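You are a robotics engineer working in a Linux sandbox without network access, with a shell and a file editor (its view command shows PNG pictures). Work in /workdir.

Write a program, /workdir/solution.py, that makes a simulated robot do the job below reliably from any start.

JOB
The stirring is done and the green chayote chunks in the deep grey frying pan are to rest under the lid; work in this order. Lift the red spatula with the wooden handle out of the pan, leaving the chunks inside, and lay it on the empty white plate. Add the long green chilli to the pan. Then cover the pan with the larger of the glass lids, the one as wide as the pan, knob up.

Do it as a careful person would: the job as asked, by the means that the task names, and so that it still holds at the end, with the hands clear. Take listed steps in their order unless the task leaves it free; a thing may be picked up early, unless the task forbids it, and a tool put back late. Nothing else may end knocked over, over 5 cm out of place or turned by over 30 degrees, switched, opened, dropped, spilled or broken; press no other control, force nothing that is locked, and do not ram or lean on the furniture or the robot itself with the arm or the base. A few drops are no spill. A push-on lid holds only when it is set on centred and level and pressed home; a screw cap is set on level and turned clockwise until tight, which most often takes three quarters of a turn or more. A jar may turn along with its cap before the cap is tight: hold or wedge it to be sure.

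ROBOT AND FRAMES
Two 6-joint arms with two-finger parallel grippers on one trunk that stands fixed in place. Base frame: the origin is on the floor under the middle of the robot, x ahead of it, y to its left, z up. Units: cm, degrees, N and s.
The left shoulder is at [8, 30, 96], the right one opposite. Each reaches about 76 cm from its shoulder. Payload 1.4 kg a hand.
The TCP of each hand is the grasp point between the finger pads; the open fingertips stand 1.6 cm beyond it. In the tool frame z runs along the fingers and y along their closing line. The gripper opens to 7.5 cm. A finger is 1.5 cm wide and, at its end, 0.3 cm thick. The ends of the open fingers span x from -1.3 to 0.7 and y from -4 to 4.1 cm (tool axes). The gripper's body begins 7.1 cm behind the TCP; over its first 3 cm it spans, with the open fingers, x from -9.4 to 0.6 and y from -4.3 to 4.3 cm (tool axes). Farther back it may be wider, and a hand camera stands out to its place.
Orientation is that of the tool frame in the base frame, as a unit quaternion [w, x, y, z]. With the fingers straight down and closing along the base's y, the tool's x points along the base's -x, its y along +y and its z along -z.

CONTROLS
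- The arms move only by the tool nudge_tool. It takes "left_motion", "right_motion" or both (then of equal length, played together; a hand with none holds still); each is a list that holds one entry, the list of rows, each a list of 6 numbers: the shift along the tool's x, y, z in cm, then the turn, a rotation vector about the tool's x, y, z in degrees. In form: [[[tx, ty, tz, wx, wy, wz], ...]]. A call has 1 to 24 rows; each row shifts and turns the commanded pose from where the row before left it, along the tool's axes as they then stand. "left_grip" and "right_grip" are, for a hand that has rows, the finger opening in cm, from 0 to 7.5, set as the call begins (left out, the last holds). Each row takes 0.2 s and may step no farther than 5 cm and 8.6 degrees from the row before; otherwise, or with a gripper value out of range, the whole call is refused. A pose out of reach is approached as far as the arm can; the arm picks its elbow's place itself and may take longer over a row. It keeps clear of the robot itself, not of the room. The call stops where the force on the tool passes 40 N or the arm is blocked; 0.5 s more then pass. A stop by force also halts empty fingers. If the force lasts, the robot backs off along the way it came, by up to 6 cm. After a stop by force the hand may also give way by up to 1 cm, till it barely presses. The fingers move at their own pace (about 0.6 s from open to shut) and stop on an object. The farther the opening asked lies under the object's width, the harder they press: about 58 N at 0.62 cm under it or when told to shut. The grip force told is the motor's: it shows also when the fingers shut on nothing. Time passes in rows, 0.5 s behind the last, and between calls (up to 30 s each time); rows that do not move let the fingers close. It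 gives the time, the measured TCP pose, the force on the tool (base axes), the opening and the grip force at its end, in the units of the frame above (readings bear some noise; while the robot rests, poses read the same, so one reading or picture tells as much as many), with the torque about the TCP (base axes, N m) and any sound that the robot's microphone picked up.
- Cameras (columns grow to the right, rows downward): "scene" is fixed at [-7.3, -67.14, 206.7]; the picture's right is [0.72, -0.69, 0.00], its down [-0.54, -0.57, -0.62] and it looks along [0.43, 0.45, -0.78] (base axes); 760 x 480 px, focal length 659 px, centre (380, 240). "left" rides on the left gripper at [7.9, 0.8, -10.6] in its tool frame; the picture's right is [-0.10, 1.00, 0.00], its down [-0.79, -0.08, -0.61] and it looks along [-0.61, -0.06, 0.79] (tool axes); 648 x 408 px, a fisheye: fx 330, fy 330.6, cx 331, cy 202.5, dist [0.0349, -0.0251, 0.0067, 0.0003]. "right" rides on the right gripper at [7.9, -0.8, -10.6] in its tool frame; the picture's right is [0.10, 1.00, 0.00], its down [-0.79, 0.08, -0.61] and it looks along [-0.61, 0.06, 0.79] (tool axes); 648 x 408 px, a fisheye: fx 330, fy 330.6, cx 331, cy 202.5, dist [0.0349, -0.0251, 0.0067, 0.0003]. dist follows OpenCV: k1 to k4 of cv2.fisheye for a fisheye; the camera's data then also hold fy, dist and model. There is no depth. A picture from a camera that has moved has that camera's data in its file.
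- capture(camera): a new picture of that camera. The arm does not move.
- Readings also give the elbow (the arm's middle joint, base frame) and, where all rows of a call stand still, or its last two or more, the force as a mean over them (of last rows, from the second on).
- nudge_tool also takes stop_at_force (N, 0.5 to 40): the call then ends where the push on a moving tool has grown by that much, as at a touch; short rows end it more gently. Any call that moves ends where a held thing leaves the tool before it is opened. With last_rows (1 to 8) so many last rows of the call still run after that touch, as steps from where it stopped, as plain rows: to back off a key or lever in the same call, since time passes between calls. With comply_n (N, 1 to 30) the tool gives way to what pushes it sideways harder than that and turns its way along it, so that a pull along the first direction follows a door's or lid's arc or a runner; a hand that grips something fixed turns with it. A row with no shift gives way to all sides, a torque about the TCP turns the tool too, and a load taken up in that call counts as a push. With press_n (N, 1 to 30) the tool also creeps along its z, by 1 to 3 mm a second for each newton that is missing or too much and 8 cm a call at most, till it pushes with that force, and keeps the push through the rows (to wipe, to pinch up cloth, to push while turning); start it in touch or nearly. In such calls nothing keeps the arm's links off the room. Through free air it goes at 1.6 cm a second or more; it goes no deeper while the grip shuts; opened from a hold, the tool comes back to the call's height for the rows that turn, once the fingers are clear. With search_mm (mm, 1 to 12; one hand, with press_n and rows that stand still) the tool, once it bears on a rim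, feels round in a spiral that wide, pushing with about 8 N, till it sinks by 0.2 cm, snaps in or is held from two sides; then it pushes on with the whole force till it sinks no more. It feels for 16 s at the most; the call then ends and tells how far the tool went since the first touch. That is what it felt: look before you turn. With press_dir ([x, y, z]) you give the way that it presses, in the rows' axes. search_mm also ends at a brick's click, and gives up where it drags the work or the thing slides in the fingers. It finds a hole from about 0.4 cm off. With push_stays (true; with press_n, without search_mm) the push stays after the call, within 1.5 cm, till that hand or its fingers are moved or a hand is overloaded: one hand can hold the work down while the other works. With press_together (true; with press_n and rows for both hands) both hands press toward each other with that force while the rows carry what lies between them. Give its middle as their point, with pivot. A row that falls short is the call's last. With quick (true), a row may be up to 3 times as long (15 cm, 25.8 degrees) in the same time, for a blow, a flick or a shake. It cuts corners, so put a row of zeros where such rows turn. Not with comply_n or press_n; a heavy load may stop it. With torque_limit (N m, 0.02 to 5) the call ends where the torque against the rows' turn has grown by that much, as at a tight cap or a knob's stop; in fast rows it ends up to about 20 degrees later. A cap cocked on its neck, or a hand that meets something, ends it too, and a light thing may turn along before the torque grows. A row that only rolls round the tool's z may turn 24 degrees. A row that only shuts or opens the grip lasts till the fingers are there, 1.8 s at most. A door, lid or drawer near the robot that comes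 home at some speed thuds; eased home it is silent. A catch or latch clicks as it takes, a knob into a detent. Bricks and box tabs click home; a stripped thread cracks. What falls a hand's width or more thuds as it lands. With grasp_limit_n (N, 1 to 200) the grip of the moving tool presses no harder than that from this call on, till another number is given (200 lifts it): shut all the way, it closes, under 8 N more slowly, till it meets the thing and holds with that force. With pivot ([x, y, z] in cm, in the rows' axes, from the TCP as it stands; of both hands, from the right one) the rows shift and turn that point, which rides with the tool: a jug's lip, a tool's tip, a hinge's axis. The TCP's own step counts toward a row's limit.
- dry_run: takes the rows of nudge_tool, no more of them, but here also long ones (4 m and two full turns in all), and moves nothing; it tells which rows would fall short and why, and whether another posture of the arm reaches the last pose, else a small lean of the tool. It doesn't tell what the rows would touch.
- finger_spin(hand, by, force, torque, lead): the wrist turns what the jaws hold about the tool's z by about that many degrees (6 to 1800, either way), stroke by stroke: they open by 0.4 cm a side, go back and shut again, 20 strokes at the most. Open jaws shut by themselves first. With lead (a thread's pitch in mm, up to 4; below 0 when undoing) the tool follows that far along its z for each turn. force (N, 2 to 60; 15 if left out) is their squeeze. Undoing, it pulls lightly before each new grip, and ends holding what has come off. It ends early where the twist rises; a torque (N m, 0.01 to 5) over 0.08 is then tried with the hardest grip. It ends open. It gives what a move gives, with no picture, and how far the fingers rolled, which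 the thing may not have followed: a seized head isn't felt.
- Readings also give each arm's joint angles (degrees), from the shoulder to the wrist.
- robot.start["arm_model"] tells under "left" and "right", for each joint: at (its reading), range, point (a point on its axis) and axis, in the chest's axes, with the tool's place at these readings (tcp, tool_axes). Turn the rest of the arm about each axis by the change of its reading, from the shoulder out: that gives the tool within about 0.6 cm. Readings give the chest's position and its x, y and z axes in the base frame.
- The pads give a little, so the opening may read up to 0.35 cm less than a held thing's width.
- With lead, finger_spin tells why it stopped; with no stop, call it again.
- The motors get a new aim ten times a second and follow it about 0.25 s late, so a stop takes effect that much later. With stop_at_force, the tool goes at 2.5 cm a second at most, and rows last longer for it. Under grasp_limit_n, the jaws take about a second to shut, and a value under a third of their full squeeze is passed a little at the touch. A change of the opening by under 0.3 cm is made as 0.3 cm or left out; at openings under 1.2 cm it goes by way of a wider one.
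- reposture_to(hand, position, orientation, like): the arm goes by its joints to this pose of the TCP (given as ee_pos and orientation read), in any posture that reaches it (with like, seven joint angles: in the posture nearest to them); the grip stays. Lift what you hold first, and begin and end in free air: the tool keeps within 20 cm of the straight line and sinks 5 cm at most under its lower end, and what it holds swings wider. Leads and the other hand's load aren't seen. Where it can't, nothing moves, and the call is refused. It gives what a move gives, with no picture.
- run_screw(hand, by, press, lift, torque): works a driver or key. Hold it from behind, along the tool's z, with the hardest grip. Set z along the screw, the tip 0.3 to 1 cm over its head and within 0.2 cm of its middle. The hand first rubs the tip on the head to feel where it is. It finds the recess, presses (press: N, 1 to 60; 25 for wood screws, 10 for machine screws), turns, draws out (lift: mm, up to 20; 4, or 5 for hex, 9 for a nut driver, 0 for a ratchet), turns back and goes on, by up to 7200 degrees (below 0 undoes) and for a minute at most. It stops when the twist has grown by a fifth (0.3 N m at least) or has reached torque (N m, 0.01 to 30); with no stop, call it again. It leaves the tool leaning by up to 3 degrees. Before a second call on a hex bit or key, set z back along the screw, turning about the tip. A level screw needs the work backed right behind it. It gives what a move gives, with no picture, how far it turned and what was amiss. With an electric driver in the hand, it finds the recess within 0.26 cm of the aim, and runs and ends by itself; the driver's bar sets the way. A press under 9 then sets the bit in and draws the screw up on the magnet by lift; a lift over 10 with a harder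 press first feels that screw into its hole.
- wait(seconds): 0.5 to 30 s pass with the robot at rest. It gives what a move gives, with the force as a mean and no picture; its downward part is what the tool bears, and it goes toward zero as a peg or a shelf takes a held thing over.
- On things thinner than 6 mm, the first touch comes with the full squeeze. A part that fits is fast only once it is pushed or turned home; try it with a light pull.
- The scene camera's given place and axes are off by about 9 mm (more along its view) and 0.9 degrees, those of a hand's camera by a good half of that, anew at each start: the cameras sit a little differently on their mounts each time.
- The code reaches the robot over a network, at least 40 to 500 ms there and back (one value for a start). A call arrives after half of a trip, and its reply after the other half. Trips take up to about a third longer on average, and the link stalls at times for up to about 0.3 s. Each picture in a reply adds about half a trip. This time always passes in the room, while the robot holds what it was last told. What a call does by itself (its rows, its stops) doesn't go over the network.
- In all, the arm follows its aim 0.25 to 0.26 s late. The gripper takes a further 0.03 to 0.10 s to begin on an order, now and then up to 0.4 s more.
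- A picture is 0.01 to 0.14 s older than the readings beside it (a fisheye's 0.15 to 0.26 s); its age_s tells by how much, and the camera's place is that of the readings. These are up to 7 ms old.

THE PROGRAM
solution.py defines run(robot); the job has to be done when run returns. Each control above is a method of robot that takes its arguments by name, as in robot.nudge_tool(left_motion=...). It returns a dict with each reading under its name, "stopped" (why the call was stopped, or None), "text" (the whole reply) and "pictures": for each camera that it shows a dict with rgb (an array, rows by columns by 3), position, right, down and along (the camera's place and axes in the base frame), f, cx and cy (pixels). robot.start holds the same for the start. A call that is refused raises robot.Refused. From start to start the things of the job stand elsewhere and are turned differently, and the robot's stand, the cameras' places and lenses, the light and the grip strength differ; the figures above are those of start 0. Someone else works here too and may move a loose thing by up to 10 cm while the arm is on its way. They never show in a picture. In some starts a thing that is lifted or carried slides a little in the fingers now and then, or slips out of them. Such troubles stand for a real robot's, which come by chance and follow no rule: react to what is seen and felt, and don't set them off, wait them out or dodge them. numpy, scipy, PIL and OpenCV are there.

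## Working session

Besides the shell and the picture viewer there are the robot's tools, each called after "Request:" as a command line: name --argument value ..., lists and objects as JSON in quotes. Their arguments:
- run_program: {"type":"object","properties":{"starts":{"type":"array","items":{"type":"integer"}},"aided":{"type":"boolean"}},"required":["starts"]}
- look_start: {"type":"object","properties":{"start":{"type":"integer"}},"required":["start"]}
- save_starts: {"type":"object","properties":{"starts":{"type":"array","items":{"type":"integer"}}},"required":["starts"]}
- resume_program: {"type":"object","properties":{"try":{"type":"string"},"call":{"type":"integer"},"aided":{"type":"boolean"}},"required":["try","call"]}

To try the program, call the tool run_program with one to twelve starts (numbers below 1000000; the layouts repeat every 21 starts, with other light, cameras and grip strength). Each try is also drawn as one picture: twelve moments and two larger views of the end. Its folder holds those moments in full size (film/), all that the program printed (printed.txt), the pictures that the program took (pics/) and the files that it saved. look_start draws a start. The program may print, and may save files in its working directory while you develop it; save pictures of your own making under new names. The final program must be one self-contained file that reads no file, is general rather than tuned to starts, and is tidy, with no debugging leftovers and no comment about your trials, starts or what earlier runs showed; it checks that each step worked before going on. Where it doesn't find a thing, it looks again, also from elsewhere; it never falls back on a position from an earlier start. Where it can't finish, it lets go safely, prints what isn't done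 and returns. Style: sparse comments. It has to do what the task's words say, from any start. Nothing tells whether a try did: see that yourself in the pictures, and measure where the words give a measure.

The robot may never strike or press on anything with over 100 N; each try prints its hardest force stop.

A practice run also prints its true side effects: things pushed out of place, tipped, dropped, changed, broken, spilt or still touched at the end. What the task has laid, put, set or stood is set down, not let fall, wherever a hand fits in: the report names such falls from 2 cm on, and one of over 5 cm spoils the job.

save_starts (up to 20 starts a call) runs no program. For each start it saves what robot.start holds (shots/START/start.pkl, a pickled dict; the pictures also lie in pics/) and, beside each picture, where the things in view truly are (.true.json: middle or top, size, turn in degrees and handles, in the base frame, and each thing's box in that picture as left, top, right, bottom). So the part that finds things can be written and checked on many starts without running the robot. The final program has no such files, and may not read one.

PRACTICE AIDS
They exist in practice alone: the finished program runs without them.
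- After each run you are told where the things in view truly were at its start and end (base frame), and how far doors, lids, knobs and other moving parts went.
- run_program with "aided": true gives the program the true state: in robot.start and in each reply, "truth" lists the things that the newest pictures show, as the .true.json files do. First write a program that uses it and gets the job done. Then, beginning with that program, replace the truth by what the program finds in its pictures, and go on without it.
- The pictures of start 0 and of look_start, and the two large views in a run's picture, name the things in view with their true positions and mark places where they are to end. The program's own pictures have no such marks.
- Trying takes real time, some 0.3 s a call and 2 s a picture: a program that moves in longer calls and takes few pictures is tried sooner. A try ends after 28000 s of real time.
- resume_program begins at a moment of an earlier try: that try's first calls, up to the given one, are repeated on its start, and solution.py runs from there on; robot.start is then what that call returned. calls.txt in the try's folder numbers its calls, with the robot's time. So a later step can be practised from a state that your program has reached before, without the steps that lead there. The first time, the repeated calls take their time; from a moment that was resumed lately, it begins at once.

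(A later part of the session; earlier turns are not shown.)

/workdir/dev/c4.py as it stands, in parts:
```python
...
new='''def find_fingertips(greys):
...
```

View /workdir/runs/041_start174975/film.png

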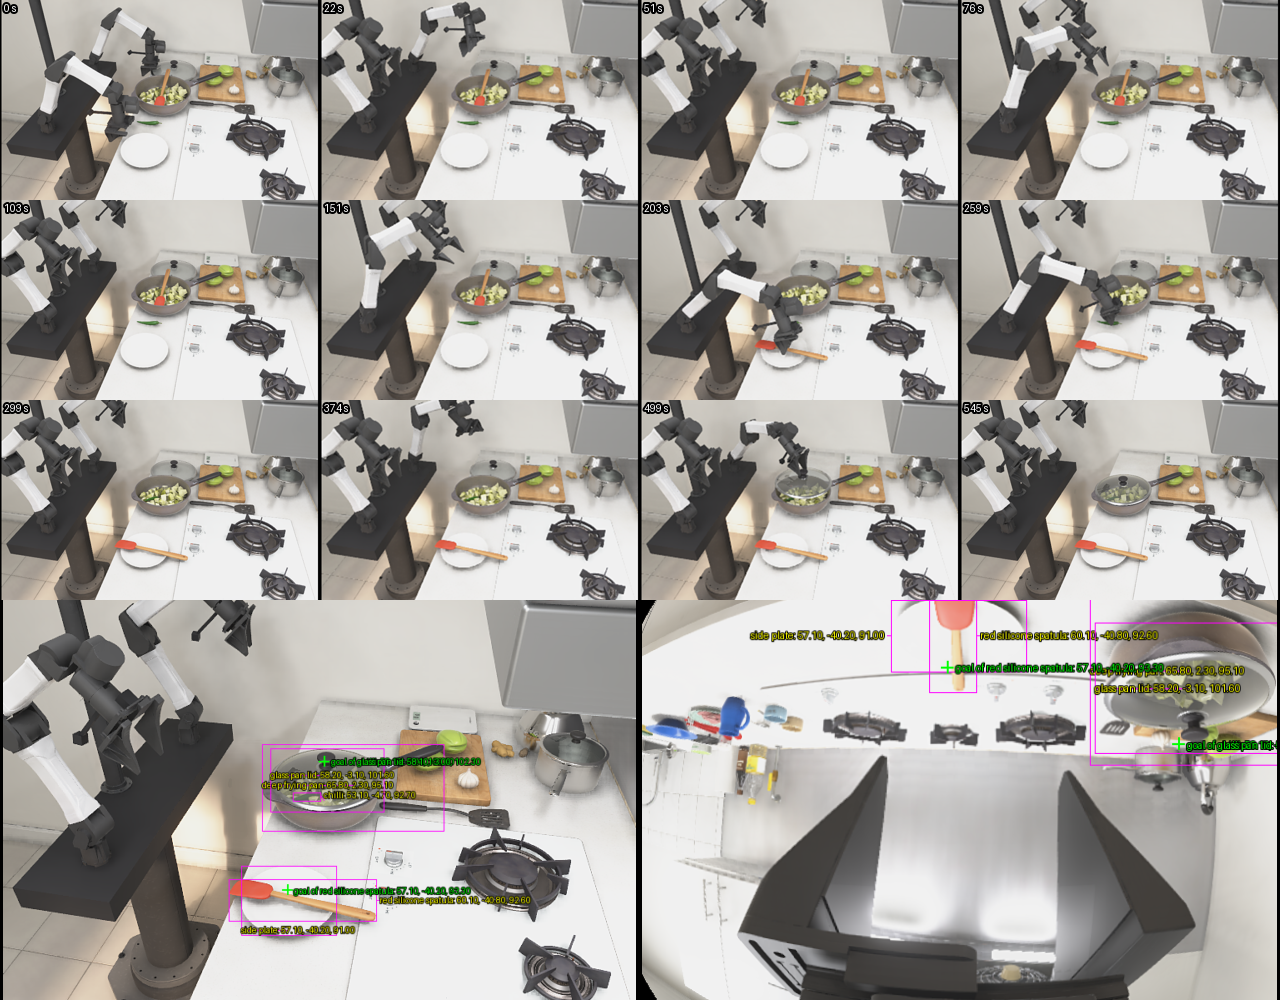

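Request:
run_program --starts '[473519,510837,548155,585473,622791,660109,697427,734745,772063,809381]'

```text
start 473519: the program ran to its end; ended at 359 s after 199 calls; force stops 0; side effects: none; picture: runs/042_start473519/film.png
truly, at the start (base frame, cm): red silicone spatula middle [57.9, 5.3, 97.0], turned -90.0 degrees; side plate middle [62.2, -39.7, 91.0], turned -103.0 degrees; chilli middle [55.0, -17.0, 91.1], turned 0.0 degrees; deep frying pan middle [65.7, 7.4, 95.1], turned 35.0 degrees; glass pan lid middle [59.0, 35.0, 93.7], turned -90.0 degrees; chayote chunk middle [53.0, 11.4, 92.1], turned 172.0 degrees; chayote chunk middle [57.1, 12.9, 92.0], turned 171.0 degrees; chayote chunk middle [51.9, 9.1, 92.3], turned 171.0 degrees; chayote chunk middle [55.2, 10.1, 92.4], turned 171.0 degrees; chayote chunk middle [50.5, 6.8, 91.9], turned 171.0 degrees; chayote chunk middle [49.1, 4.9, 92.1], turned 172.0 degrees; chayote chunk middle [59.3, 11.9, 91.9], turned 172.0 degrees; chayote chunk middle [51.9, -6.6, 92.1], turned 172.0 degrees; chayote chunk middle [53.8, 6.1, 92.2], turned 171.0 degrees; chayote chunk middle [51.8, 4.7, 91.8], turned 171.0 degrees; chayote chunk middle [61.4, 12.1, 91.9], turned 170.0 degrees
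truly, at the end (base frame, cm): red silicone spatula middle [65.1, -40.1, 92.6], turned 172.0 degrees; side plate middle [62.2, -39.7, 91.0], turned -103.0 degrees; chilli middle [53.1, -0.9, 94.1], turned -9.0 degrees; deep frying pan middle [65.8, 7.3, 95.1], turned 35.0 degrees; glass pan lid middle [58.0, 2.0, 101.2], turned -133.0 degrees; chayote chunk middle [53.1, 11.4, 92.0], turned 172.0 degrees; chayote chunk middle [52.0, 9.1, 92.2], turned 171.0 degrees; chayote chunk middle [51.9, -6.6, 92.1], turned 172.0 degrees; chayote chunk middle [50.6, 6.8, 91.9], turned 171.0 degrees; chayote chunk middle [47.7, 4.2, 91.9], turned 171.0 degrees; chayote chunk middle [49.1, 4.9, 92.1], turned 172.0 degrees; chayote chunk middle [48.2, -2.8, 92.4], turned 173.0 degrees
truly, parts that move: middle burner knob turns from 0 (shut) to 170 (open) degrees: 0 at the start, 0 to 0 on the way, 0 at the end; left burner knob turns from 0 (shut) to 170 (open) degrees: 0 at the start, 0 to 0 on the way, 0 at the end; right burner knob turns from 0 (shut) to 170 (open) degrees: 0 at the start, 0 to 0 on the way, 0 at the end; kitchen scale tare button slides from 0 (shut) to 2 (open) mm: -0 at the start, -0 to -0 on the way, -0 at the end
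The spatula is on the plate, the chilli is in the pan and the lid is on.

start 510837: the program ran to its end; ended at 474 s after 272 calls; force stops 0; side effects: none; picture: runs/042_start510837/film.png
truly, at the start (base frame, cm): red silicone spatula middle [52.9, 10.3, 97.0], turned -90.0 degrees; side plate middle [58.4, -36.4, 91.0], turned 90.0 degrees; chilli middle [50.0, -12.0, 91.1], turned 0.0 degrees; deep frying pan middle [60.7, 12.4, 95.1], turned 35.0 degrees; glass pan lid middle [54.0, 40.0, 93.7], turned -90.0 degrees; chayote chunk middle [48.0, 16.4, 92.1], turned 172.0 degrees; chayote chunk middle [46.9, 14.1, 92.3], turned 171.0 degrees; chayote chunk middle [45.5, 11.8, 91.9], turned 171.0 degrees; chayote chunk middle [42.7, 9.2, 92.0], turned 171.0 degrees; chayote chunk middle [44.1, 9.9, 92.1], turned 172.0 degrees; chayote chunk middle [52.1, 17.9, 92.0], turned 171.0 degrees; chayote chunk middle [50.2, 15.1, 92.4], turned 171.0 degrees; chayote chunk middle [50.0, 12.2, 91.5], turned 171.0 degrees; chayote chunk middle [46.8, 9.7, 91.8], turned 171.0 degrees; chayote chunk middle [42.3, 6.4, 92.0], turned 174.0 degrees; chayote chunk middle [48.8, 11.1, 92.2], turned 171.0 degrees
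truly, at the end (base frame, cm): red silicone spatula middle [59.9, -34.2, 92.6], turned -156.0 degrees; side plate middle [58.4, -36.4, 91.0], turned 90.0 degrees; chilli middle [47.5, 4.2, 94.2], turned -25.0 degrees; deep frying pan middle [60.8, 12.3, 95.1], turned 35.0 degrees; glass pan lid middle [53.0, 7.1, 101.6], turned -123.0 degrees; chayote chunk middle [48.1, 16.3, 92.0], turned 172.0 degrees; chayote chunk middle [47.0, 14.1, 92.2], turned 171.0 degrees; chayote chunk middle [45.6, 11.8, 91.9], turned 171.0 degrees; chayote chunk middle [42.7, 9.2, 91.9], turned 170.0 degrees; chayote chunk middle [44.1, 9.9, 92.1], turned 172.0 degrees; chayote chunk middle [52.2, 17.8, 91.9], turned 171.0 degrees; chayote chunk middle [50.2, 15.0, 92.3], turned 171.0 degrees; chayote chunk middle [42.3, 6.4, 92.0], turned 174.0 degrees; chayote chunk middle [46.9, 9.6, 91.8], turned 171.0 degrees; chayote chunk middle [48.9, 11.1, 92.2], turned 171.0 degrees; chayote chunk middle [50.1, 12.1, 91.5], turned 171.0 degrees
truly, parts that move: middle burner knob turns from 0 (shut) to 170 (open) degrees: 0 at the start, 0 to 0 on the way, 0 at the end; left burner knob turns from 0 (shut) to 170 (open) degrees: 0 at the start, 0 to 0 on the way, 0 at the end; right burner knob turns from 0 (shut) to 170 (open) degrees: 0 at the start, 0 to 0 on the way, 0 at the end; kitchen scale tare button slides from 0 (shut) to 2 (open) mm: -0 at the start, -0 to -0 on the way, -0 at the end
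Trying again: stopped in row 5 (left hand): the held thing left the tool; the commanded pose is now the measured one
Trying again: stopped in row 5 (left hand): the held thing left the tool; the commanded pose is now the measured one
The spatula is on the plate, the chilli is in the pan and the lid is on.

start 548155: the program ran to its end; ended at 364 s after 188 calls; force stops 0; side effects: none; picture: runs/042_start548155/film.png
truly, at the start (base frame, cm): red silicone spatula middle [47.9, 5.3, 97.0], turned -90.0 degrees; side plate middle [48.6, -37.9, 91.0], turned 58.0 degrees; chilli middle [45.0, -17.0, 91.1], turned 0.0 degrees; deep frying pan middle [55.7, 7.4, 95.1], turned 35.0 degrees; glass pan lid middle [49.0, 35.0, 93.7], turned -90.0 degrees; chayote chunk middle [43.0, 11.4, 92.1], turned 172.0 degrees; chayote chunk middle [41.9, 9.1, 92.3], turned 171.0 degrees; chayote chunk middle [40.5, 6.8, 91.9], turned 171.0 degrees; chayote chunk middle [47.1, 12.9, 92.0], turned 171.0 degrees; chayote chunk middle [45.2, 10.1, 92.4], turned 171.0 degrees; chayote chunk middle [39.1, 4.9, 92.1], turned 172.0 degrees; chayote chunk middle [43.8, 6.1, 92.2], turned 171.0 degrees; chayote chunk middle [41.8, 4.7, 91.8], turned 171.0 degrees; chayote chunk middle [49.3, 11.9, 91.9], turned 172.0 degrees; chayote chunk middle [37.3, 1.4, 92.0], turned 174.0 degrees; chayote chunk middle [40.7, 2.8, 92.1], turned 174.0 degrees
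truly, at the end (base frame, cm): red silicone spatula middle [50.1, -40.5, 92.6], turned 121.0 degrees; side plate middle [48.6, -37.9, 91.0], turned 58.0 degrees; chilli middle [46.8, 1.9, 93.1], turned 12.0 degrees; deep frying pan middle [55.8, 7.3, 95.1], turned 35.0 degrees; glass pan lid middle [48.2, 1.7, 101.6], turned -130.0 degrees; chayote chunk middle [43.1, 11.4, 92.0], turned 172.0 degrees; chayote chunk middle [42.0, 9.1, 92.2], turned 171.0 degrees; chayote chunk middle [47.2, 12.8, 91.9], turned 171.0 degrees; chayote chunk middle [40.6, 6.8, 91.9], turned 171.0 degrees; chayote chunk middle [45.2, 10.1, 92.3], turned 171.0 degrees; chayote chunk middle [39.1, 4.9, 92.1], turned 172.0 degrees; chayote chunk middle [41.9, -6.6, 92.1], turned 172.0 degrees; chayote chunk middle [37.7, 4.2, 91.9], turned 170.0 degrees; chayote chunk middle [49.4, 11.9, 91.9], turned 172.0 degrees; chayote chunk middle [43.9, 6.1, 92.2], turned 171.0 degrees; chayote chunk middle [41.9, 4.6, 91.8], turned 171.0 degrees
truly, parts that move: middle burner knob turns from 0 (shut) to 170 (open) degrees: 0 at the start, 0 to 0 on the way, 0 at the end; left burner knob turns from 0 (shut) to 170 (open) degrees: 0 at the start, 0 to 0 on the way, 0 at the end; right burner knob turns from 0 (shut) to 170 (open) degrees: 0 at the start, 0 to 0 on the way, 0 at the end; kitchen scale tare button slides from 0 (shut) to 2 (open) mm: -0 at the start, -0 to -0 on the way, -0 at the end
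The spatula is on the plate, the chilli is in the pan and the lid is on.

start 585473: the program ran to its end; ended at 370 s after 183 calls; force stops 0; side effects: none; picture: runs/042_start585473/film.png
truly, at the start (base frame, cm): red silicone spatula middle [52.9, 0.3, 97.0], turned -90.0 degrees; side plate middle [55.2, -45.0, 91.0], turned -71.0 degrees; chilli middle [50.0, -22.0, 91.1], turned 0.0 degrees; deep frying pan middle [60.7, 2.4, 95.1], turned 35.0 degrees; glass pan lid middle [54.0, 30.0, 93.7], turned -90.0 degrees; chayote chunk middle [46.9, -11.6, 92.1], turned 172.0 degrees; chayote chunk middle [45.5, -8.9, 91.7], turned 171.0 degrees; chayote chunk middle [43.2, -7.8, 92.4], turned 173.0 degrees; chayote chunk middle [49.0, -8.9, 91.7], turned 173.0 degrees; chayote chunk middle [48.3, -7.0, 91.7], turned 171.0 degrees; chayote chunk middle [45.8, -4.8, 91.7], turned 172.0 degrees; chayote chunk middle [42.3, -3.6, 92.0], turned 174.0 degrees; chayote chunk middle [54.4, -13.1, 92.0], turned 167.0 degrees; chayote chunk middle [48.0, 6.4, 92.1], turned 172.0 degrees; chayote chunk middle [54.6, -10.6, 92.0], turned 168.0 degrees; chayote chunk middle [52.1, 7.9, 92.0], turned 171.0 degrees
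truly, at the end (base frame, cm): red silicone spatula middle [58.2, -46.1, 92.6], turned 161.0 degrees; side plate middle [55.2, -45.0, 91.0], turned -71.0 degrees; chilli middle [48.9, -5.7, 94.4], turned 28.0 degrees; deep frying pan middle [60.8, 2.3, 95.1], turned 35.0 degrees; glass pan lid middle [53.1, -3.3, 101.6], turned -125.0 degrees; chayote chunk middle [46.9, -11.6, 92.1], turned 172.0 degrees; chayote chunk middle [43.2, -7.8, 92.4], turned 173.0 degrees; chayote chunk middle [45.5, -8.9, 91.7], turned 171.0 degrees; chayote chunk middle [51.6, -12.8, 92.2], turned 170.0 degrees; chayote chunk middle [49.0, -8.9, 91.7], turned 173.0 degrees; chayote chunk middle [42.3, -3.5, 92.0], turned 174.0 degrees; chayote chunk middle [54.4, -13.1, 91.9], turned 166.0 degrees; chayote chunk middle [45.8, -4.8, 91.7], turned 172.0 degrees; chayote chunk middle [51.8, -9.8, 91.8], turned 172.0 degrees; chayote chunk middle [48.1, 6.4, 92.0], turned 172.0 degrees; chayote chunk middle [51.3, -6.8, 92.1], turned 167.0 degrees
truly, parts that move: middle burner knob turns from 0 (shut) to 170 (open) degrees: 0 at the start, 0 to 0 on the way, 0 at the end; left burner knob turns from 0 (shut) to 170 (open) degrees: 0 at the start, 0 to 0 on the way, 0 at the end; right burner knob turns from 0 (shut) to 170 (open) degrees: 0 at the start, 0 to 0 on the way, 0 at the end; kitchen scale tare button slides from 0 (shut) to 2 (open) mm: -0 at the start, -0 to -0 on the way, -0 at the end
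The spatula is on the plate, the chilli is in the pan and the lid is on.

start 622791: the program ran to its end; ended at 334 s after 185 calls; force stops 0; side effects: none; picture: runs/042_start622791/film.png
truly, at the start (base frame, cm): red silicone spatula middle [52.9, 5.3, 97.0], turned -90.0 degrees; side plate middle [55.3, -40.5, 91.0], turned 138.0 degrees; chilli middle [50.0, -17.0, 91.1], turned 0.0 degrees; deep frying pan middle [60.7, 7.4, 95.1], turned 35.0 degrees; glass pan lid middle [54.0, 35.0, 93.7], turned -90.0 degrees; chayote chunk middle [48.0, 11.4, 92.1], turned 172.0 degrees; chayote chunk middle [46.9, 9.1, 92.3], turned 171.0 degrees; chayote chunk middle [52.1, 12.9, 92.0], turned 171.0 degrees; chayote chunk middle [45.5, 6.8, 91.9], turned 171.0 degrees; chayote chunk middle [50.2, 10.1, 92.4], turned 171.0 degrees; chayote chunk middle [42.7, 4.2, 92.0], turned 171.0 degrees; chayote chunk middle [44.1, 4.9, 92.1], turned 172.0 degrees; chayote chunk middle [46.9, -6.6, 92.1], turned 172.0 degrees; chayote chunk middle [50.0, 7.2, 91.5], turned 171.0 degrees; chayote chunk middle [45.5, -3.9, 91.7], turned 171.0 degrees; chayote chunk middle [48.8, 6.1, 92.2], turned 171.0 degrees
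truly, at the end (base frame, cm): red silicone spatula middle [58.4, -41.5, 92.6], turned 162.0 degrees; side plate middle [55.3, -40.5, 91.0], turned 138.0 degrees; chilli middle [49.0, -1.2, 94.2], turned 37.0 degrees; deep frying pan middle [60.8, 7.3, 95.1], turned 35.0 degrees; glass pan lid middle [53.3, 2.0, 101.6], turned -127.0 degrees; chayote chunk middle [48.1, 11.4, 92.0], turned 172.0 degrees; chayote chunk middle [47.0, 9.1, 92.2], turned 171.0 degrees; chayote chunk middle [52.2, 12.8, 91.9], turned 171.0 degrees; chayote chunk middle [45.6, 6.8, 91.9], turned 171.0 degrees; chayote chunk middle [46.9, -6.6, 92.1], turned 172.0 degrees; chayote chunk middle [42.7, 4.2, 91.9], turned 170.0 degrees; chayote chunk middle [50.2, 10.1, 92.3], turned 171.0 degrees; chayote chunk middle [44.2, 4.9, 92.1], turned 172.0 degrees; chayote chunk middle [43.3, -2.8, 92.4], turned 173.0 degrees; chayote chunk middle [45.6, -3.9, 91.7], turned 171.0 degrees; chayote chunk middle [51.6, -7.8, 92.2], turned 170.0 degrees
truly, parts that move: middle burner knob turns from 0 (shut) to 170 (open) degrees: 0 at the start, 0 to 0 on the way, 0 at the end; left burner knob turns from 0 (shut) to 170 (open) degrees: 0 at the start, 0 to 0 on the way, 0 at the end; right burner knob turns from 0 (shut) to 170 (open) degrees: 0 at the start, 0 to 0 on the way, 0 at the end; kitchen scale tare button slides from 0 (shut) to 2 (open) mm: -0 at the start, -0 to -0 on the way, -0 at the end
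The spatula is on the plate, the chilli is in the pan and the lid is on.

start 660109: the program ran to its end; ended at 346 s after 185 calls; force stops 0; side effects: none; picture: runs/042_start660109/film.png
truly, at the start (base frame, cm): red silicone spatula middle [47.9, 5.3, 97.0], turned -90.0 degrees; side plate middle [47.3, -42.3, 91.0], turned 114.0 degrees; chilli middle [45.0, -17.0, 91.1], turned 0.0 degrees; deep frying pan middle [55.7, 7.4, 95.1], turned 35.0 degrees; glass pan lid middle [49.0, 35.0, 93.7], turned -90.0 degrees; chayote chunk middle [43.0, 11.4, 92.1], turned 172.0 degrees; chayote chunk middle [41.9, 9.1, 92.3], turned 171.0 degrees; chayote chunk middle [40.5, 6.8, 91.9], turned 171.0 degrees; chayote chunk middle [47.1, 12.9, 92.0], turned 171.0 degrees; chayote chunk middle [45.2, 10.1, 92.4], turned 171.0 degrees; chayote chunk middle [39.1, 4.9, 92.1], turned 172.0 degrees; chayote chunk middle [43.8, 6.1, 92.2], turned 171.0 degrees; chayote chunk middle [41.8, 4.7, 91.8], turned 171.0 degrees; chayote chunk middle [49.3, 11.9, 91.9], turned 172.0 degrees; chayote chunk middle [37.3, 1.4, 92.0], turned 174.0 degrees; chayote chunk middle [40.7, 2.8, 92.1], turned 174.0 degrees
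truly, at the end (base frame, cm): red silicone spatula middle [49.8, -44.0, 92.6], turned 151.0 degrees; side plate middle [47.3, -42.3, 91.0], turned 114.0 degrees; chilli middle [43.7, -1.2, 94.1], turned 32.0 degrees; deep frying pan middle [55.8, 7.3, 95.1], turned 35.0 degrees; glass pan lid middle [47.9, 1.9, 101.2], turned -130.0 degrees; chayote chunk middle [43.0, 11.4, 92.0], turned 172.0 degrees; chayote chunk middle [42.0, 9.1, 92.2], turned 171.0 degrees; chayote chunk middle [47.2, 12.8, 91.9], turned 171.0 degrees; chayote chunk middle [40.6, 6.8, 91.9], turned 171.0 degrees; chayote chunk middle [45.2, 10.1, 92.3], turned 171.0 degrees; chayote chunk middle [39.1, 4.9, 92.1], turned 172.0 degrees; chayote chunk middle [37.7, 4.2, 91.9], turned 171.0 degrees; chayote chunk middle [49.4, 11.9, 91.9], turned 172.0 degrees; chayote chunk middle [43.8, 6.1, 92.2], turned 171.0 degrees; chayote chunk middle [41.9, -6.6, 92.1], turned 172.0 degrees; chayote chunk middle [41.9, 4.6, 91.8], turned 171.0 degrees
truly, parts that move: middle burner knob turns from 0 (shut) to 170 (open) degrees: 0 at the start, 0 to 0 on the way, 0 at the end; left burner knob turns from 0 (shut) to 170 (open) degrees: 0 at the start, 0 to 0 on the way, 0 at the end; right burner knob turns from 0 (shut) to 170 (open) degrees: 0 at the start, 0 to 0 on the way, 0 at the end; kitchen scale tare button slides from 0 (shut) to 2 (open) mm: -0 at the start, -0 to -0 on the way, -0 at the end
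The spatula is on the plate, the chilli is in the pan and the lid is on.

start 697427: the program ran to its end; ended at 329 s after 183 calls; force stops 0; side effects: none; picture: runs/042_start697427/film.png
truly, at the start (base frame, cm): red silicone spatula middle [47.9, 5.3, 97.0], turned -90.0 degrees; side plate middle [49.5, -42.8, 91.0], turned 41.0 degrees; chilli middle [45.0, -17.0, 91.1], turned 0.0 degrees; deep frying pan middle [55.7, 7.4, 95.1], turned 35.0 degrees; glass pan lid middle [49.0, 35.0, 93.7], turned -90.0 degrees; chayote chunk middle [43.0, 11.4, 92.1], turned 172.0 degrees; chayote chunk middle [41.9, 9.1, 92.3], turned 171.0 degrees; chayote chunk middle [40.5, 6.8, 91.9], turned 171.0 degrees; chayote chunk middle [47.1, 12.9, 92.0], turned 171.0 degrees; chayote chunk middle [45.2, 10.1, 92.4], turned 171.0 degrees; chayote chunk middle [39.1, 4.9, 92.1], turned 172.0 degrees; chayote chunk middle [43.8, 6.1, 92.2], turned 171.0 degrees; chayote chunk middle [41.8, 4.7, 91.8], turned 171.0 degrees; chayote chunk middle [37.3, 1.4, 92.0], turned 174.0 degrees; chayote chunk middle [40.7, 2.8, 92.1], turned 174.0 degrees; chayote chunk middle [49.5, 8.5, 91.8], turned 172.0 degrees
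truly, at the end (base frame, cm): red silicone spatula middle [52.4, -44.2, 92.6], turned 160.0 degrees; side plate middle [49.5, -42.8, 91.0], turned 41.0 degrees; chilli middle [43.9, -1.5, 94.1], turned 38.0 degrees; deep frying pan middle [55.8, 7.3, 95.1], turned 35.0 degrees; glass pan lid middle [47.9, 1.9, 101.6], turned -130.0 degrees; chayote chunk middle [43.0, 11.4, 92.0], turned 172.0 degrees; chayote chunk middle [42.0, 9.1, 92.2], turned 171.0 degrees; chayote chunk middle [47.2, 12.8, 91.9], turned 171.0 degrees; chayote chunk middle [41.9, -6.6, 92.1], turned 172.0 degrees; chayote chunk middle [40.6, 6.8, 91.9], turned 171.0 degrees; chayote chunk middle [45.2, 10.1, 92.3], turned 171.0 degrees; chayote chunk middle [39.1, 4.9, 92.1], turned 172.0 degrees; chayote chunk middle [37.7, 4.2, 91.9], turned 171.0 degrees; chayote chunk middle [46.6, -7.8, 92.2], turned 170.0 degrees; chayote chunk middle [40.5, -3.9, 91.7], turned 171.0 degrees; chayote chunk middle [38.2, -2.8, 92.4], turned 173.0 degrees
truly, parts that move: middle burner knob turns from 0 (shut) to 170 (open) degrees: 0 at the start, 0 to 0 on the way, 0 at the end; left burner knob turns from 0 (shut) to 170 (open) degrees: 0 at the start, 0 to 0 on the way, 0 at the end; right burner knob turns from 0 (shut) to 170 (open) degrees: 0 at the start, 0 to 0 on the way, 0 at the end; kitchen scale tare button slides from 0 (shut) to 2 (open) mm: -0 at the start, -0 to -0 on the way, -0 at the end
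The spatula is on the plate, the chilli is in the pan and the lid is on.

start 734745: the program ran to its end; ended at 373 s after 184 calls; force stops 0; side effects: none; picture: runs/042_start734745/film.png
truly, at the start (base frame, cm): red silicone spatula middle [52.9, 10.3, 97.0], turned -90.0 degrees; side plate middle [52.0, -36.4, 91.0], turned 36.0 degrees; chilli middle [50.0, -12.0, 91.1], turned 0.0 degrees; deep frying pan middle [60.7, 12.4, 95.1], turned 35.0 degrees; glass pan lid middle [54.0, 40.0, 93.7], turned -90.0 degrees; chayote chunk middle [48.0, 16.4, 92.1], turned 172.0 degrees; chayote chunk middle [46.9, 14.1, 92.3], turned 171.0 degrees; chayote chunk middle [45.5, 11.8, 91.9], turned 171.0 degrees; chayote chunk middle [42.7, 9.2, 92.0], turned 171.0 degrees; chayote chunk middle [44.1, 9.9, 92.1], turned 172.0 degrees; chayote chunk middle [52.1, 17.9, 92.0], turned 171.0 degrees; chayote chunk middle [50.2, 15.1, 92.4], turned 171.0 degrees; chayote chunk middle [46.8, 9.7, 91.8], turned 171.0 degrees; chayote chunk middle [42.3, 6.4, 92.0], turned 174.0 degrees; chayote chunk middle [48.8, 11.1, 92.2], turned 171.0 degrees; chayote chunk middle [45.7, 7.8, 92.1], turned 174.0 degrees
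truly, at the end (base frame, cm): red silicone spatula middle [54.9, -37.8, 92.6], turned 152.0 degrees; side plate middle [52.0, -36.4, 91.0], turned 36.0 degrees; chilli middle [48.9, 4.8, 94.3], turned 35.0 degrees; deep frying pan middle [60.8, 12.3, 95.1], turned 35.0 degrees; glass pan lid middle [53.0, 6.9, 101.2], turned -128.0 degrees; chayote chunk middle [48.1, 16.4, 92.0], turned 172.0 degrees; chayote chunk middle [47.0, 14.1, 92.2], turned 171.0 degrees; chayote chunk middle [45.6, 11.8, 91.9], turned 171.0 degrees; chayote chunk middle [42.7, 9.2, 91.9], turned 170.0 degrees; chayote chunk middle [44.1, 9.9, 92.1], turned 172.0 degrees; chayote chunk middle [52.2, 17.8, 91.9], turned 171.0 degrees; chayote chunk middle [50.2, 15.1, 92.3], turned 171.0 degrees; chayote chunk middle [42.3, 6.4, 92.0], turned 174.0 degrees; chayote chunk middle [46.9, 9.6, 91.8], turned 171.0 degrees; chayote chunk middle [48.8, 11.1, 92.2], turned 171.0 degrees; chayote chunk middle [45.8, 7.8, 92.1], turned 174.0 degrees
truly, parts that move: middle burner knob turns from 0 (shut) to 170 (open) degrees: 0 at the start, 0 to 0 on the way, 0 at the end; left burner knob turns from 0 (shut) to 170 (open) degrees: 0 at the start, 0 to 0 on the way, 0 at the end; right burner knob turns from 0 (shut) to 170 (open) degrees: 0 at the start, 0 to 0 on the way, 0 at the end; kitchen scale tare button slides from 0 (shut) to 2 (open) mm: -0 at the start, -0 to -0 on the way, -0 at the end
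The spatula is on the plate, the chilli is in the pan and the lid is on.

start 772063: the program ran to its end; ended at 356 s after 187 calls; force stops 0; side effects: none; picture: runs/042_start772063/film.png
truly, at the start (base frame, cm): red silicone spatula middle [52.9, 10.3, 97.0], turned -90.0 degrees; side plate middle [57.5, -32.0, 91.0], turned -79.0 degrees; chilli middle [50.0, -12.0, 91.1], turned 0.0 degrees; deep frying pan middle [60.7, 12.4, 95.1], turned 35.0 degrees; glass pan lid middle [54.0, 40.0, 93.7], turned -90.0 degrees; chayote chunk middle [48.0, 16.4, 92.1], turned 172.0 degrees; chayote chunk middle [46.9, 14.1, 92.3], turned 171.0 degrees; chayote chunk middle [45.5, 11.8, 91.9], turned 171.0 degrees; chayote chunk middle [42.7, 9.2, 92.0], turned 171.0 degrees; chayote chunk middle [44.1, 9.9, 92.1], turned 172.0 degrees; chayote chunk middle [52.1, 17.9, 92.0], turned 171.0 degrees; chayote chunk middle [50.2, 15.1, 92.4], turned 171.0 degrees; chayote chunk middle [46.8, 9.7, 91.8], turned 171.0 degrees; chayote chunk middle [42.3, 6.4, 92.0], turned 174.0 degrees; chayote chunk middle [48.8, 11.1, 92.2], turned 171.0 degrees; chayote chunk middle [45.7, 7.8, 92.1], turned 174.0 degrees
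truly, at the end (base frame, cm): red silicone spatula middle [59.9, -31.6, 92.6], turned -177.0 degrees; side plate middle [57.5, -32.0, 91.0], turned -79.0 degrees; chilli middle [47.9, 2.3, 94.1], turned 92.0 degrees; deep frying pan middle [60.8, 12.3, 95.1], turned 35.0 degrees; glass pan lid middle [53.0, 6.9, 101.2], turned -128.0 degrees; chayote chunk middle [48.0, 16.4, 92.0], turned 172.0 degrees; chayote chunk middle [47.0, 14.1, 92.2], turned 171.0 degrees; chayote chunk middle [45.6, 11.8, 91.9], turned 171.0 degrees; chayote chunk middle [42.7, 9.2, 91.9], turned 171.0 degrees; chayote chunk middle [44.1, 9.9, 92.1], turned 172.0 degrees; chayote chunk middle [52.2, 17.8, 91.9], turned 171.0 degrees; chayote chunk middle [50.2, 15.1, 92.3], turned 171.0 degrees; chayote chunk middle [42.3, 6.4, 92.0], turned 174.0 degrees; chayote chunk middle [46.9, 9.6, 91.8], turned 171.0 degrees; chayote chunk middle [48.8, 11.1, 92.2], turned 171.0 degrees; chayote chunk middle [45.8, 7.8, 92.1], turned 174.0 degrees
truly, parts that move: middle burner knob turns from 0 (shut) to 170 (open) degrees: 0 at the start, 0 to 0 on the way, 0 at the end; left burner knob turns from 0 (shut) to 170 (open) degrees: 0 at the start, 0 to 0 on the way, 0 at the end; right burner knob turns from 0 (shut) to 170 (open) degrees: 0 at the start, 0 to 0 on the way, 0 at the end; kitchen scale tare button slides from 0 (shut) to 2 (open) mm: -0 at the start, -0 to -0 on the way, -0 at the end
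The spatula is on the plate, the chilli is in the pan and the lid is on.

start 809381: the program ran to its end; ended at 412 s after 217 calls; force stops 0; side effects: none; picture: runs/042_start809381/film.png
truly, at the start (base frame, cm): red silicone spatula middle [57.9, 10.3, 97.0], turned -90.0 degrees; side plate middle [58.9, -29.3, 91.0], turned 16.0 degrees; chilli middle [55.0, -12.0, 91.1], turned 0.0 degrees; deep frying pan middle [65.7, 12.4, 95.1], turned 35.0 degrees; glass pan lid middle [59.0, 40.0, 93.7], turned -90.0 degrees; chayote chunk middle [53.0, 16.4, 92.1], turned 172.0 degrees; chayote chunk middle [51.9, 14.1, 92.3], turned 171.0 degrees; chayote chunk middle [50.5, 11.8, 91.9], turned 171.0 degrees; chayote chunk middle [57.1, 17.9, 92.0], turned 171.0 degrees; chayote chunk middle [55.2, 15.1, 92.4], turned 171.0 degrees; chayote chunk middle [47.7, 9.2, 92.0], turned 171.0 degrees; chayote chunk middle [49.1, 9.9, 92.1], turned 172.0 degrees; chayote chunk middle [53.8, 11.1, 92.2], turned 171.0 degrees; chayote chunk middle [51.8, 9.7, 91.8], turned 171.0 degrees; chayote chunk middle [59.3, 16.9, 91.9], turned 172.0 degrees; chayote chunk middle [47.3, 6.4, 92.0], turned 174.0 degrees
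truly, at the end (base frame, cm): red silicone spatula middle [58.8, -27.1, 92.6], turned -116.0 degrees; side plate middle [58.9, -29.3, 91.0], turned 16.0 degrees; chilli middle [53.2, 2.7, 94.1], turned 98.0 degrees; deep frying pan middle [65.9, 12.1, 95.1], turned 34.0 degrees; glass pan lid middle [57.6, 7.2, 101.6], turned -126.0 degrees; chayote chunk middle [47.8, 9.2, 91.9], turned 170.0 degrees; chayote chunk middle [53.2, 16.3, 92.0], turned 171.0 degrees; chayote chunk middle [52.1, 14.1, 92.2], turned 171.0 degrees; chayote chunk middle [50.7, 11.8, 91.8], turned 170.0 degrees; chayote chunk middle [49.2, 9.9, 92.1], turned 173.0 degrees; chayote chunk middle [47.4, 6.4, 92.0], turned 173.0 degrees; chayote chunk middle [55.3, 14.9, 92.3], turned 169.0 degrees; chayote chunk middle [57.4, 17.6, 91.8], turned 170.0 degrees; chayote chunk middle [52.0, 9.6, 91.7], turned 171.0 degrees; chayote chunk middle [53.9, 11.0, 92.2], turned 171.0 degrees; chayote chunk middle [50.9, 7.8, 92.0], turned 174.0 degrees
truly, parts that move: middle burner knob turns from 0 (shut) to 170 (open) degrees: 0 at the start, 0 to 0 on the way, 0 at the end; left burner knob turns from 0 (shut) to 170 (open) degrees: 0 at the start, 0 to 0 on the way, 0 at the end; kitchen scale tare button slides from 0 (shut) to 2 (open) mm: -0 at the start, -0 to -0 on the way, -0 at the end
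Trying again: stopped in row 9 (left hand): the held thing left the tool; the commanded pose is now the measured one
The spatula is on the plate, the chilli is in the pan and the lid is on.
```

View /workdir/runs/042_start809381/film.png

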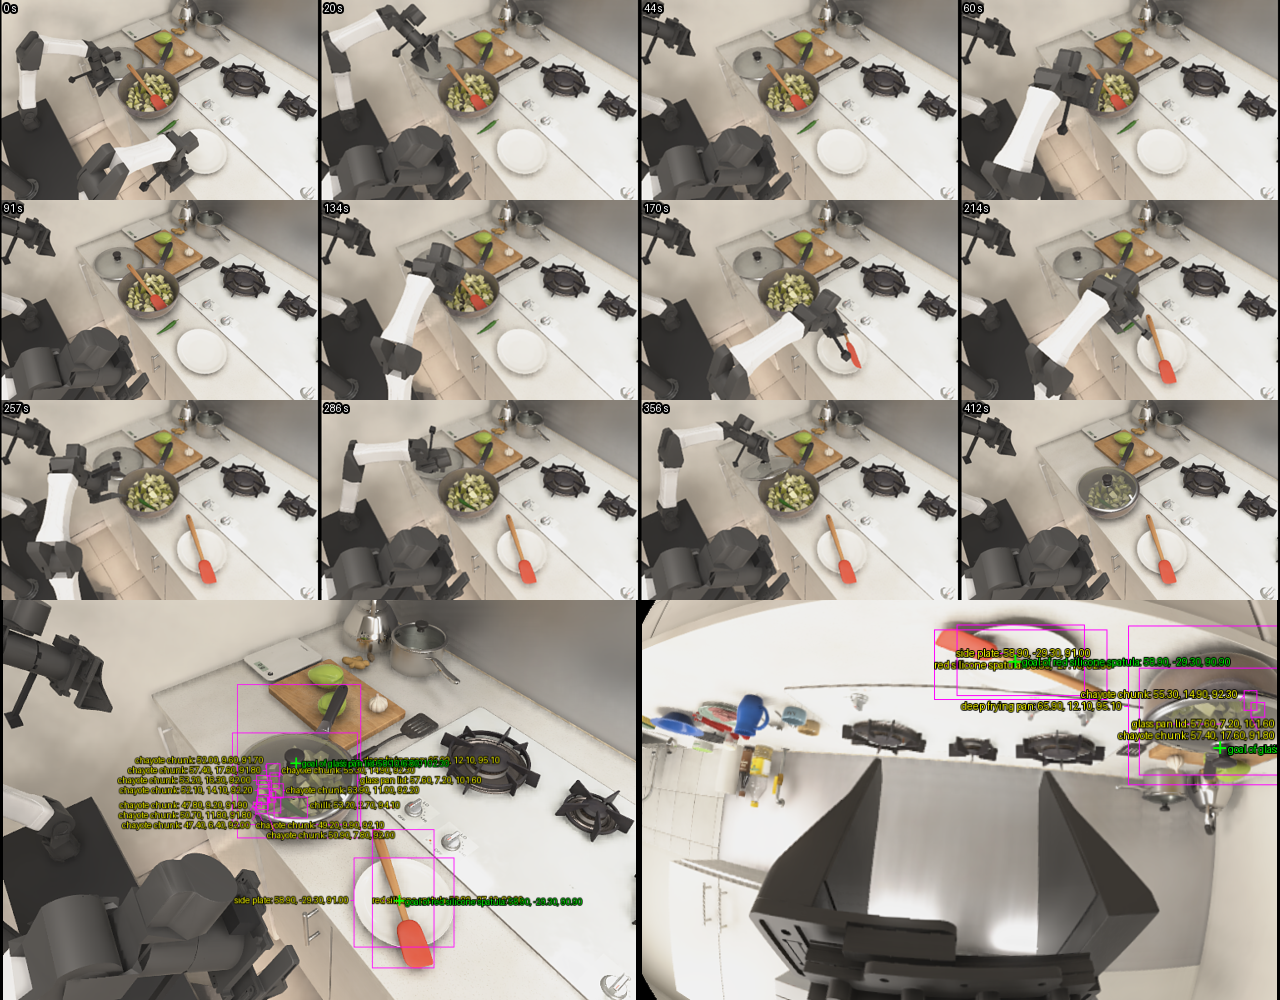

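View /workdir/runs/042_start510837/film.png

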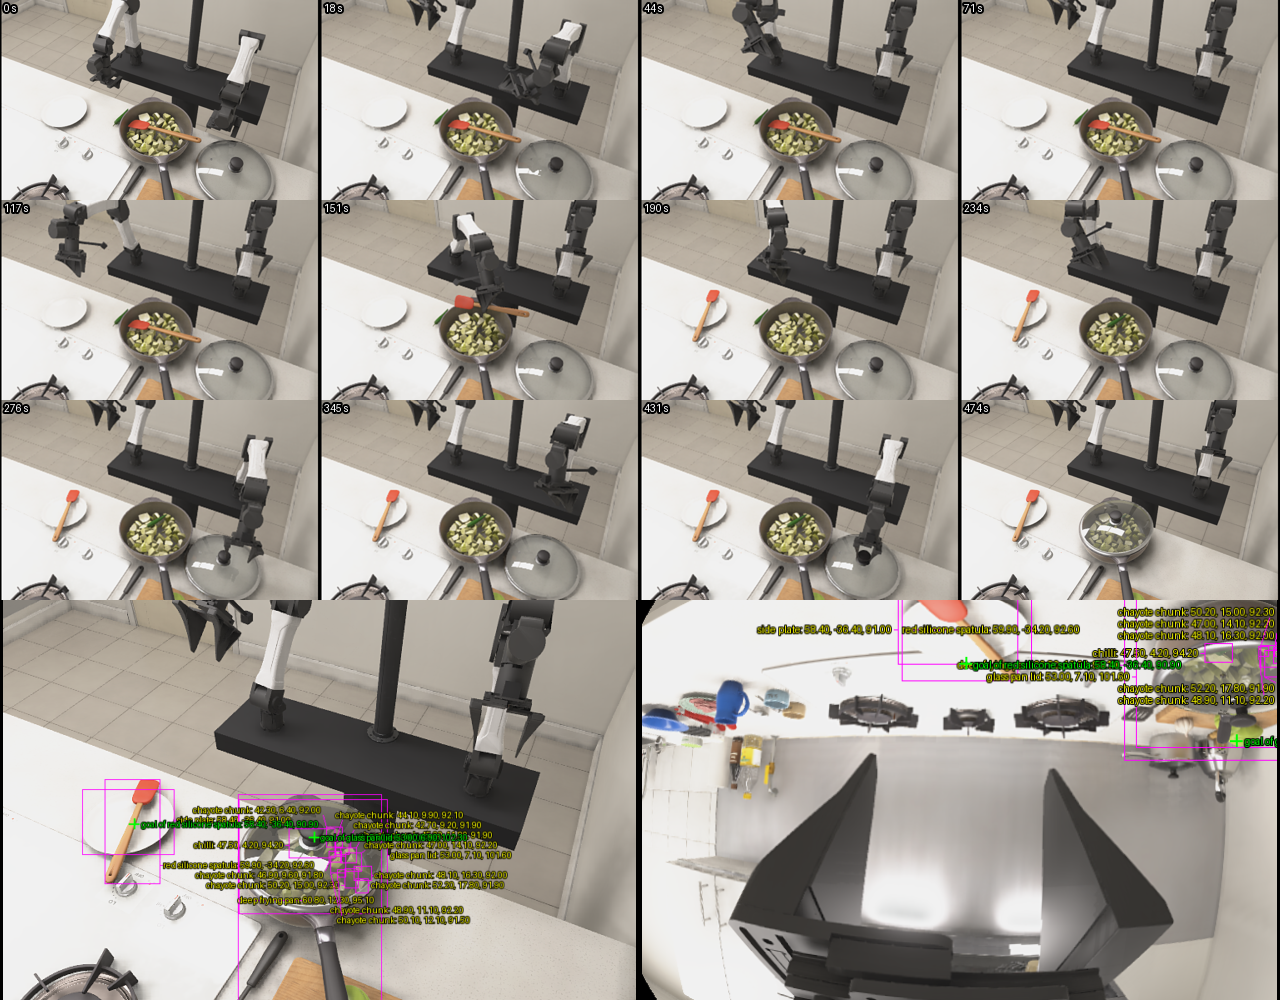

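```bash
cd /workdir && for r in 041_start174975 042_start510837 042_start809381; do echo "== $r"; grep -n -i -B2 -A1 "left the tool" runs/$r/calls.txt | cut -c1-260; done; echo; head -3 runs/042_start809381/calls.txt | cut -c1-300; echo; grep -c . runs/04[12]_*/printed.txt; ls runs/042_start809381/pics | tail -8; ls runs/042_start809381/film
```

```text
== 041_start174975
== 042_start510837
== 042_start809381

1 1.7 s nudge_tool
2 3.8 s nudge_tool
3 5.5 s nudge_tool

runs/041_start100339/printed.txt:1
runs/041_start137657/printed.txt:1
runs/041_start174975/printed.txt:3
runs/041_start212293/printed.txt:1
runs/041_start249611/printed.txt:1
runs/041_start286929/printed.txt:1
runs/041_start324247/printed.txt:1
runs/041_start361565/printed.txt:1
runs/041_start398883/printed.txt:1
runs/041_start436201/printed.txt:1
runs/041_start63021/printed.txt:1
runs/042_start473519/printed.txt:1
runs/042_start510837/printed.txt:3
runs/042_start548155/printed.txt:1
runs/042_start585473/printed.txt:1
runs/042_start622791/printed.txt:1
runs/042_start660109/printed.txt:1
runs/042_start697427/printed.txt:1
runs/042_start734745/printed.txt:1
runs/042_start772063/printed.txt:1
runs/042_start809381/printed.txt:2
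244_left.json
244_left.png
247_left.json
247_left.png
250_left.json
250_left.png
252_scene.json
252_scene.png
00_0s.png
01_20s.png
02_44s.png
03_60s.png
04_91s.png
05_134s.png
06_170s.png
07_214s.png
08_257s.png
09_286s.png
10_356s.png
11_412s.png
```

```bash
cd /workdir && python3 -c "
from PIL import Image
d='runs/042_start809381/pics/'
ims=[Image.open(d+n).convert('RGB') for n in ['244_left.png','247_left.png','250_left.png']]
s=Image.open(d+'252_scene.png').convert('RGB').crop((240,140,470,285)).resize((648,408),Image.LANCZOS)
o=Image.new('RGB',(1296,816))
for i,m in enumerate(ims+[s]): o.paste(m,((i%2)*648,(i//2)*408))
o.save('dev/end_809381.png')
"; cmp solution.py runs/042_start809381/solution.py && echo "solution.py is the file last run"; grep -n -E "open\(|pickle|truth|imwrite|\.save\(" solution.py
```

```text
solution.py is the file last run
```

View /workdir/dev/end_809381.png

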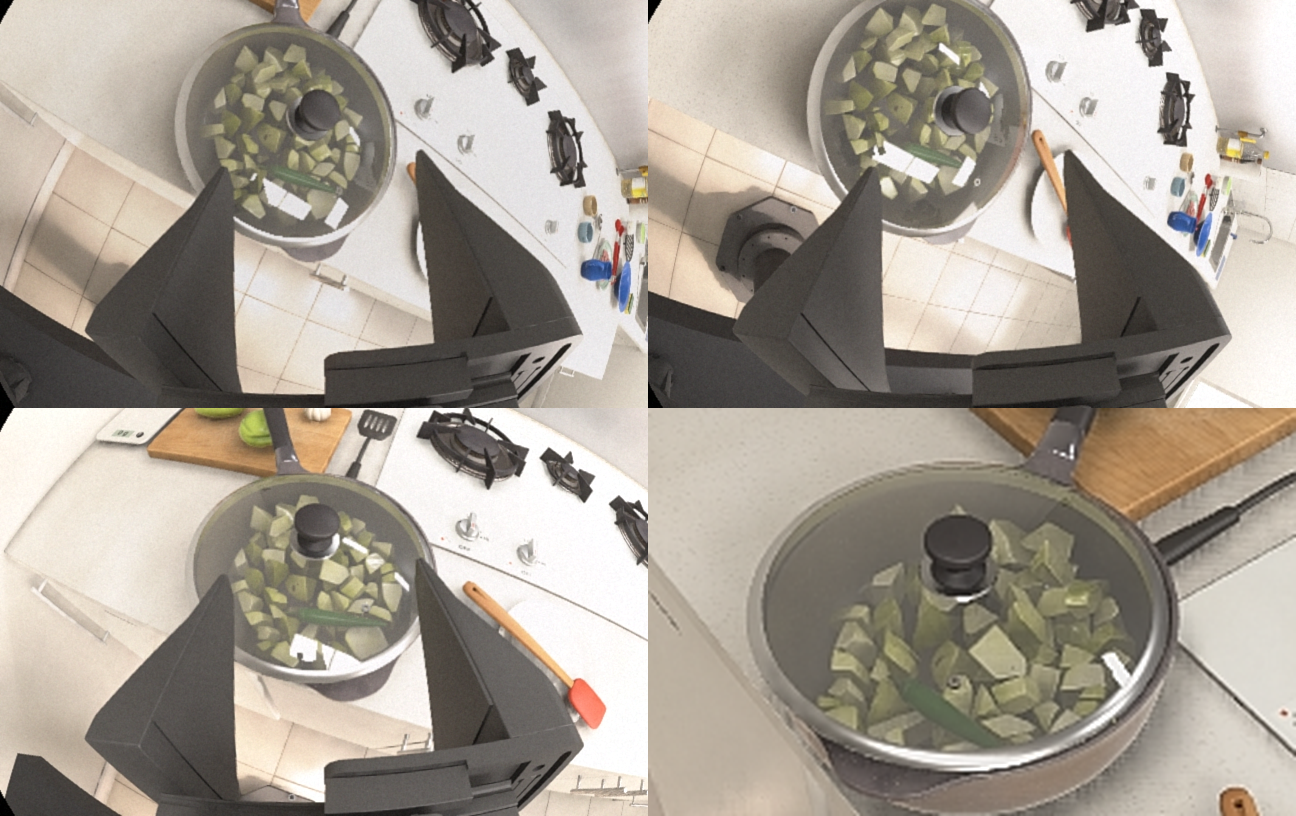

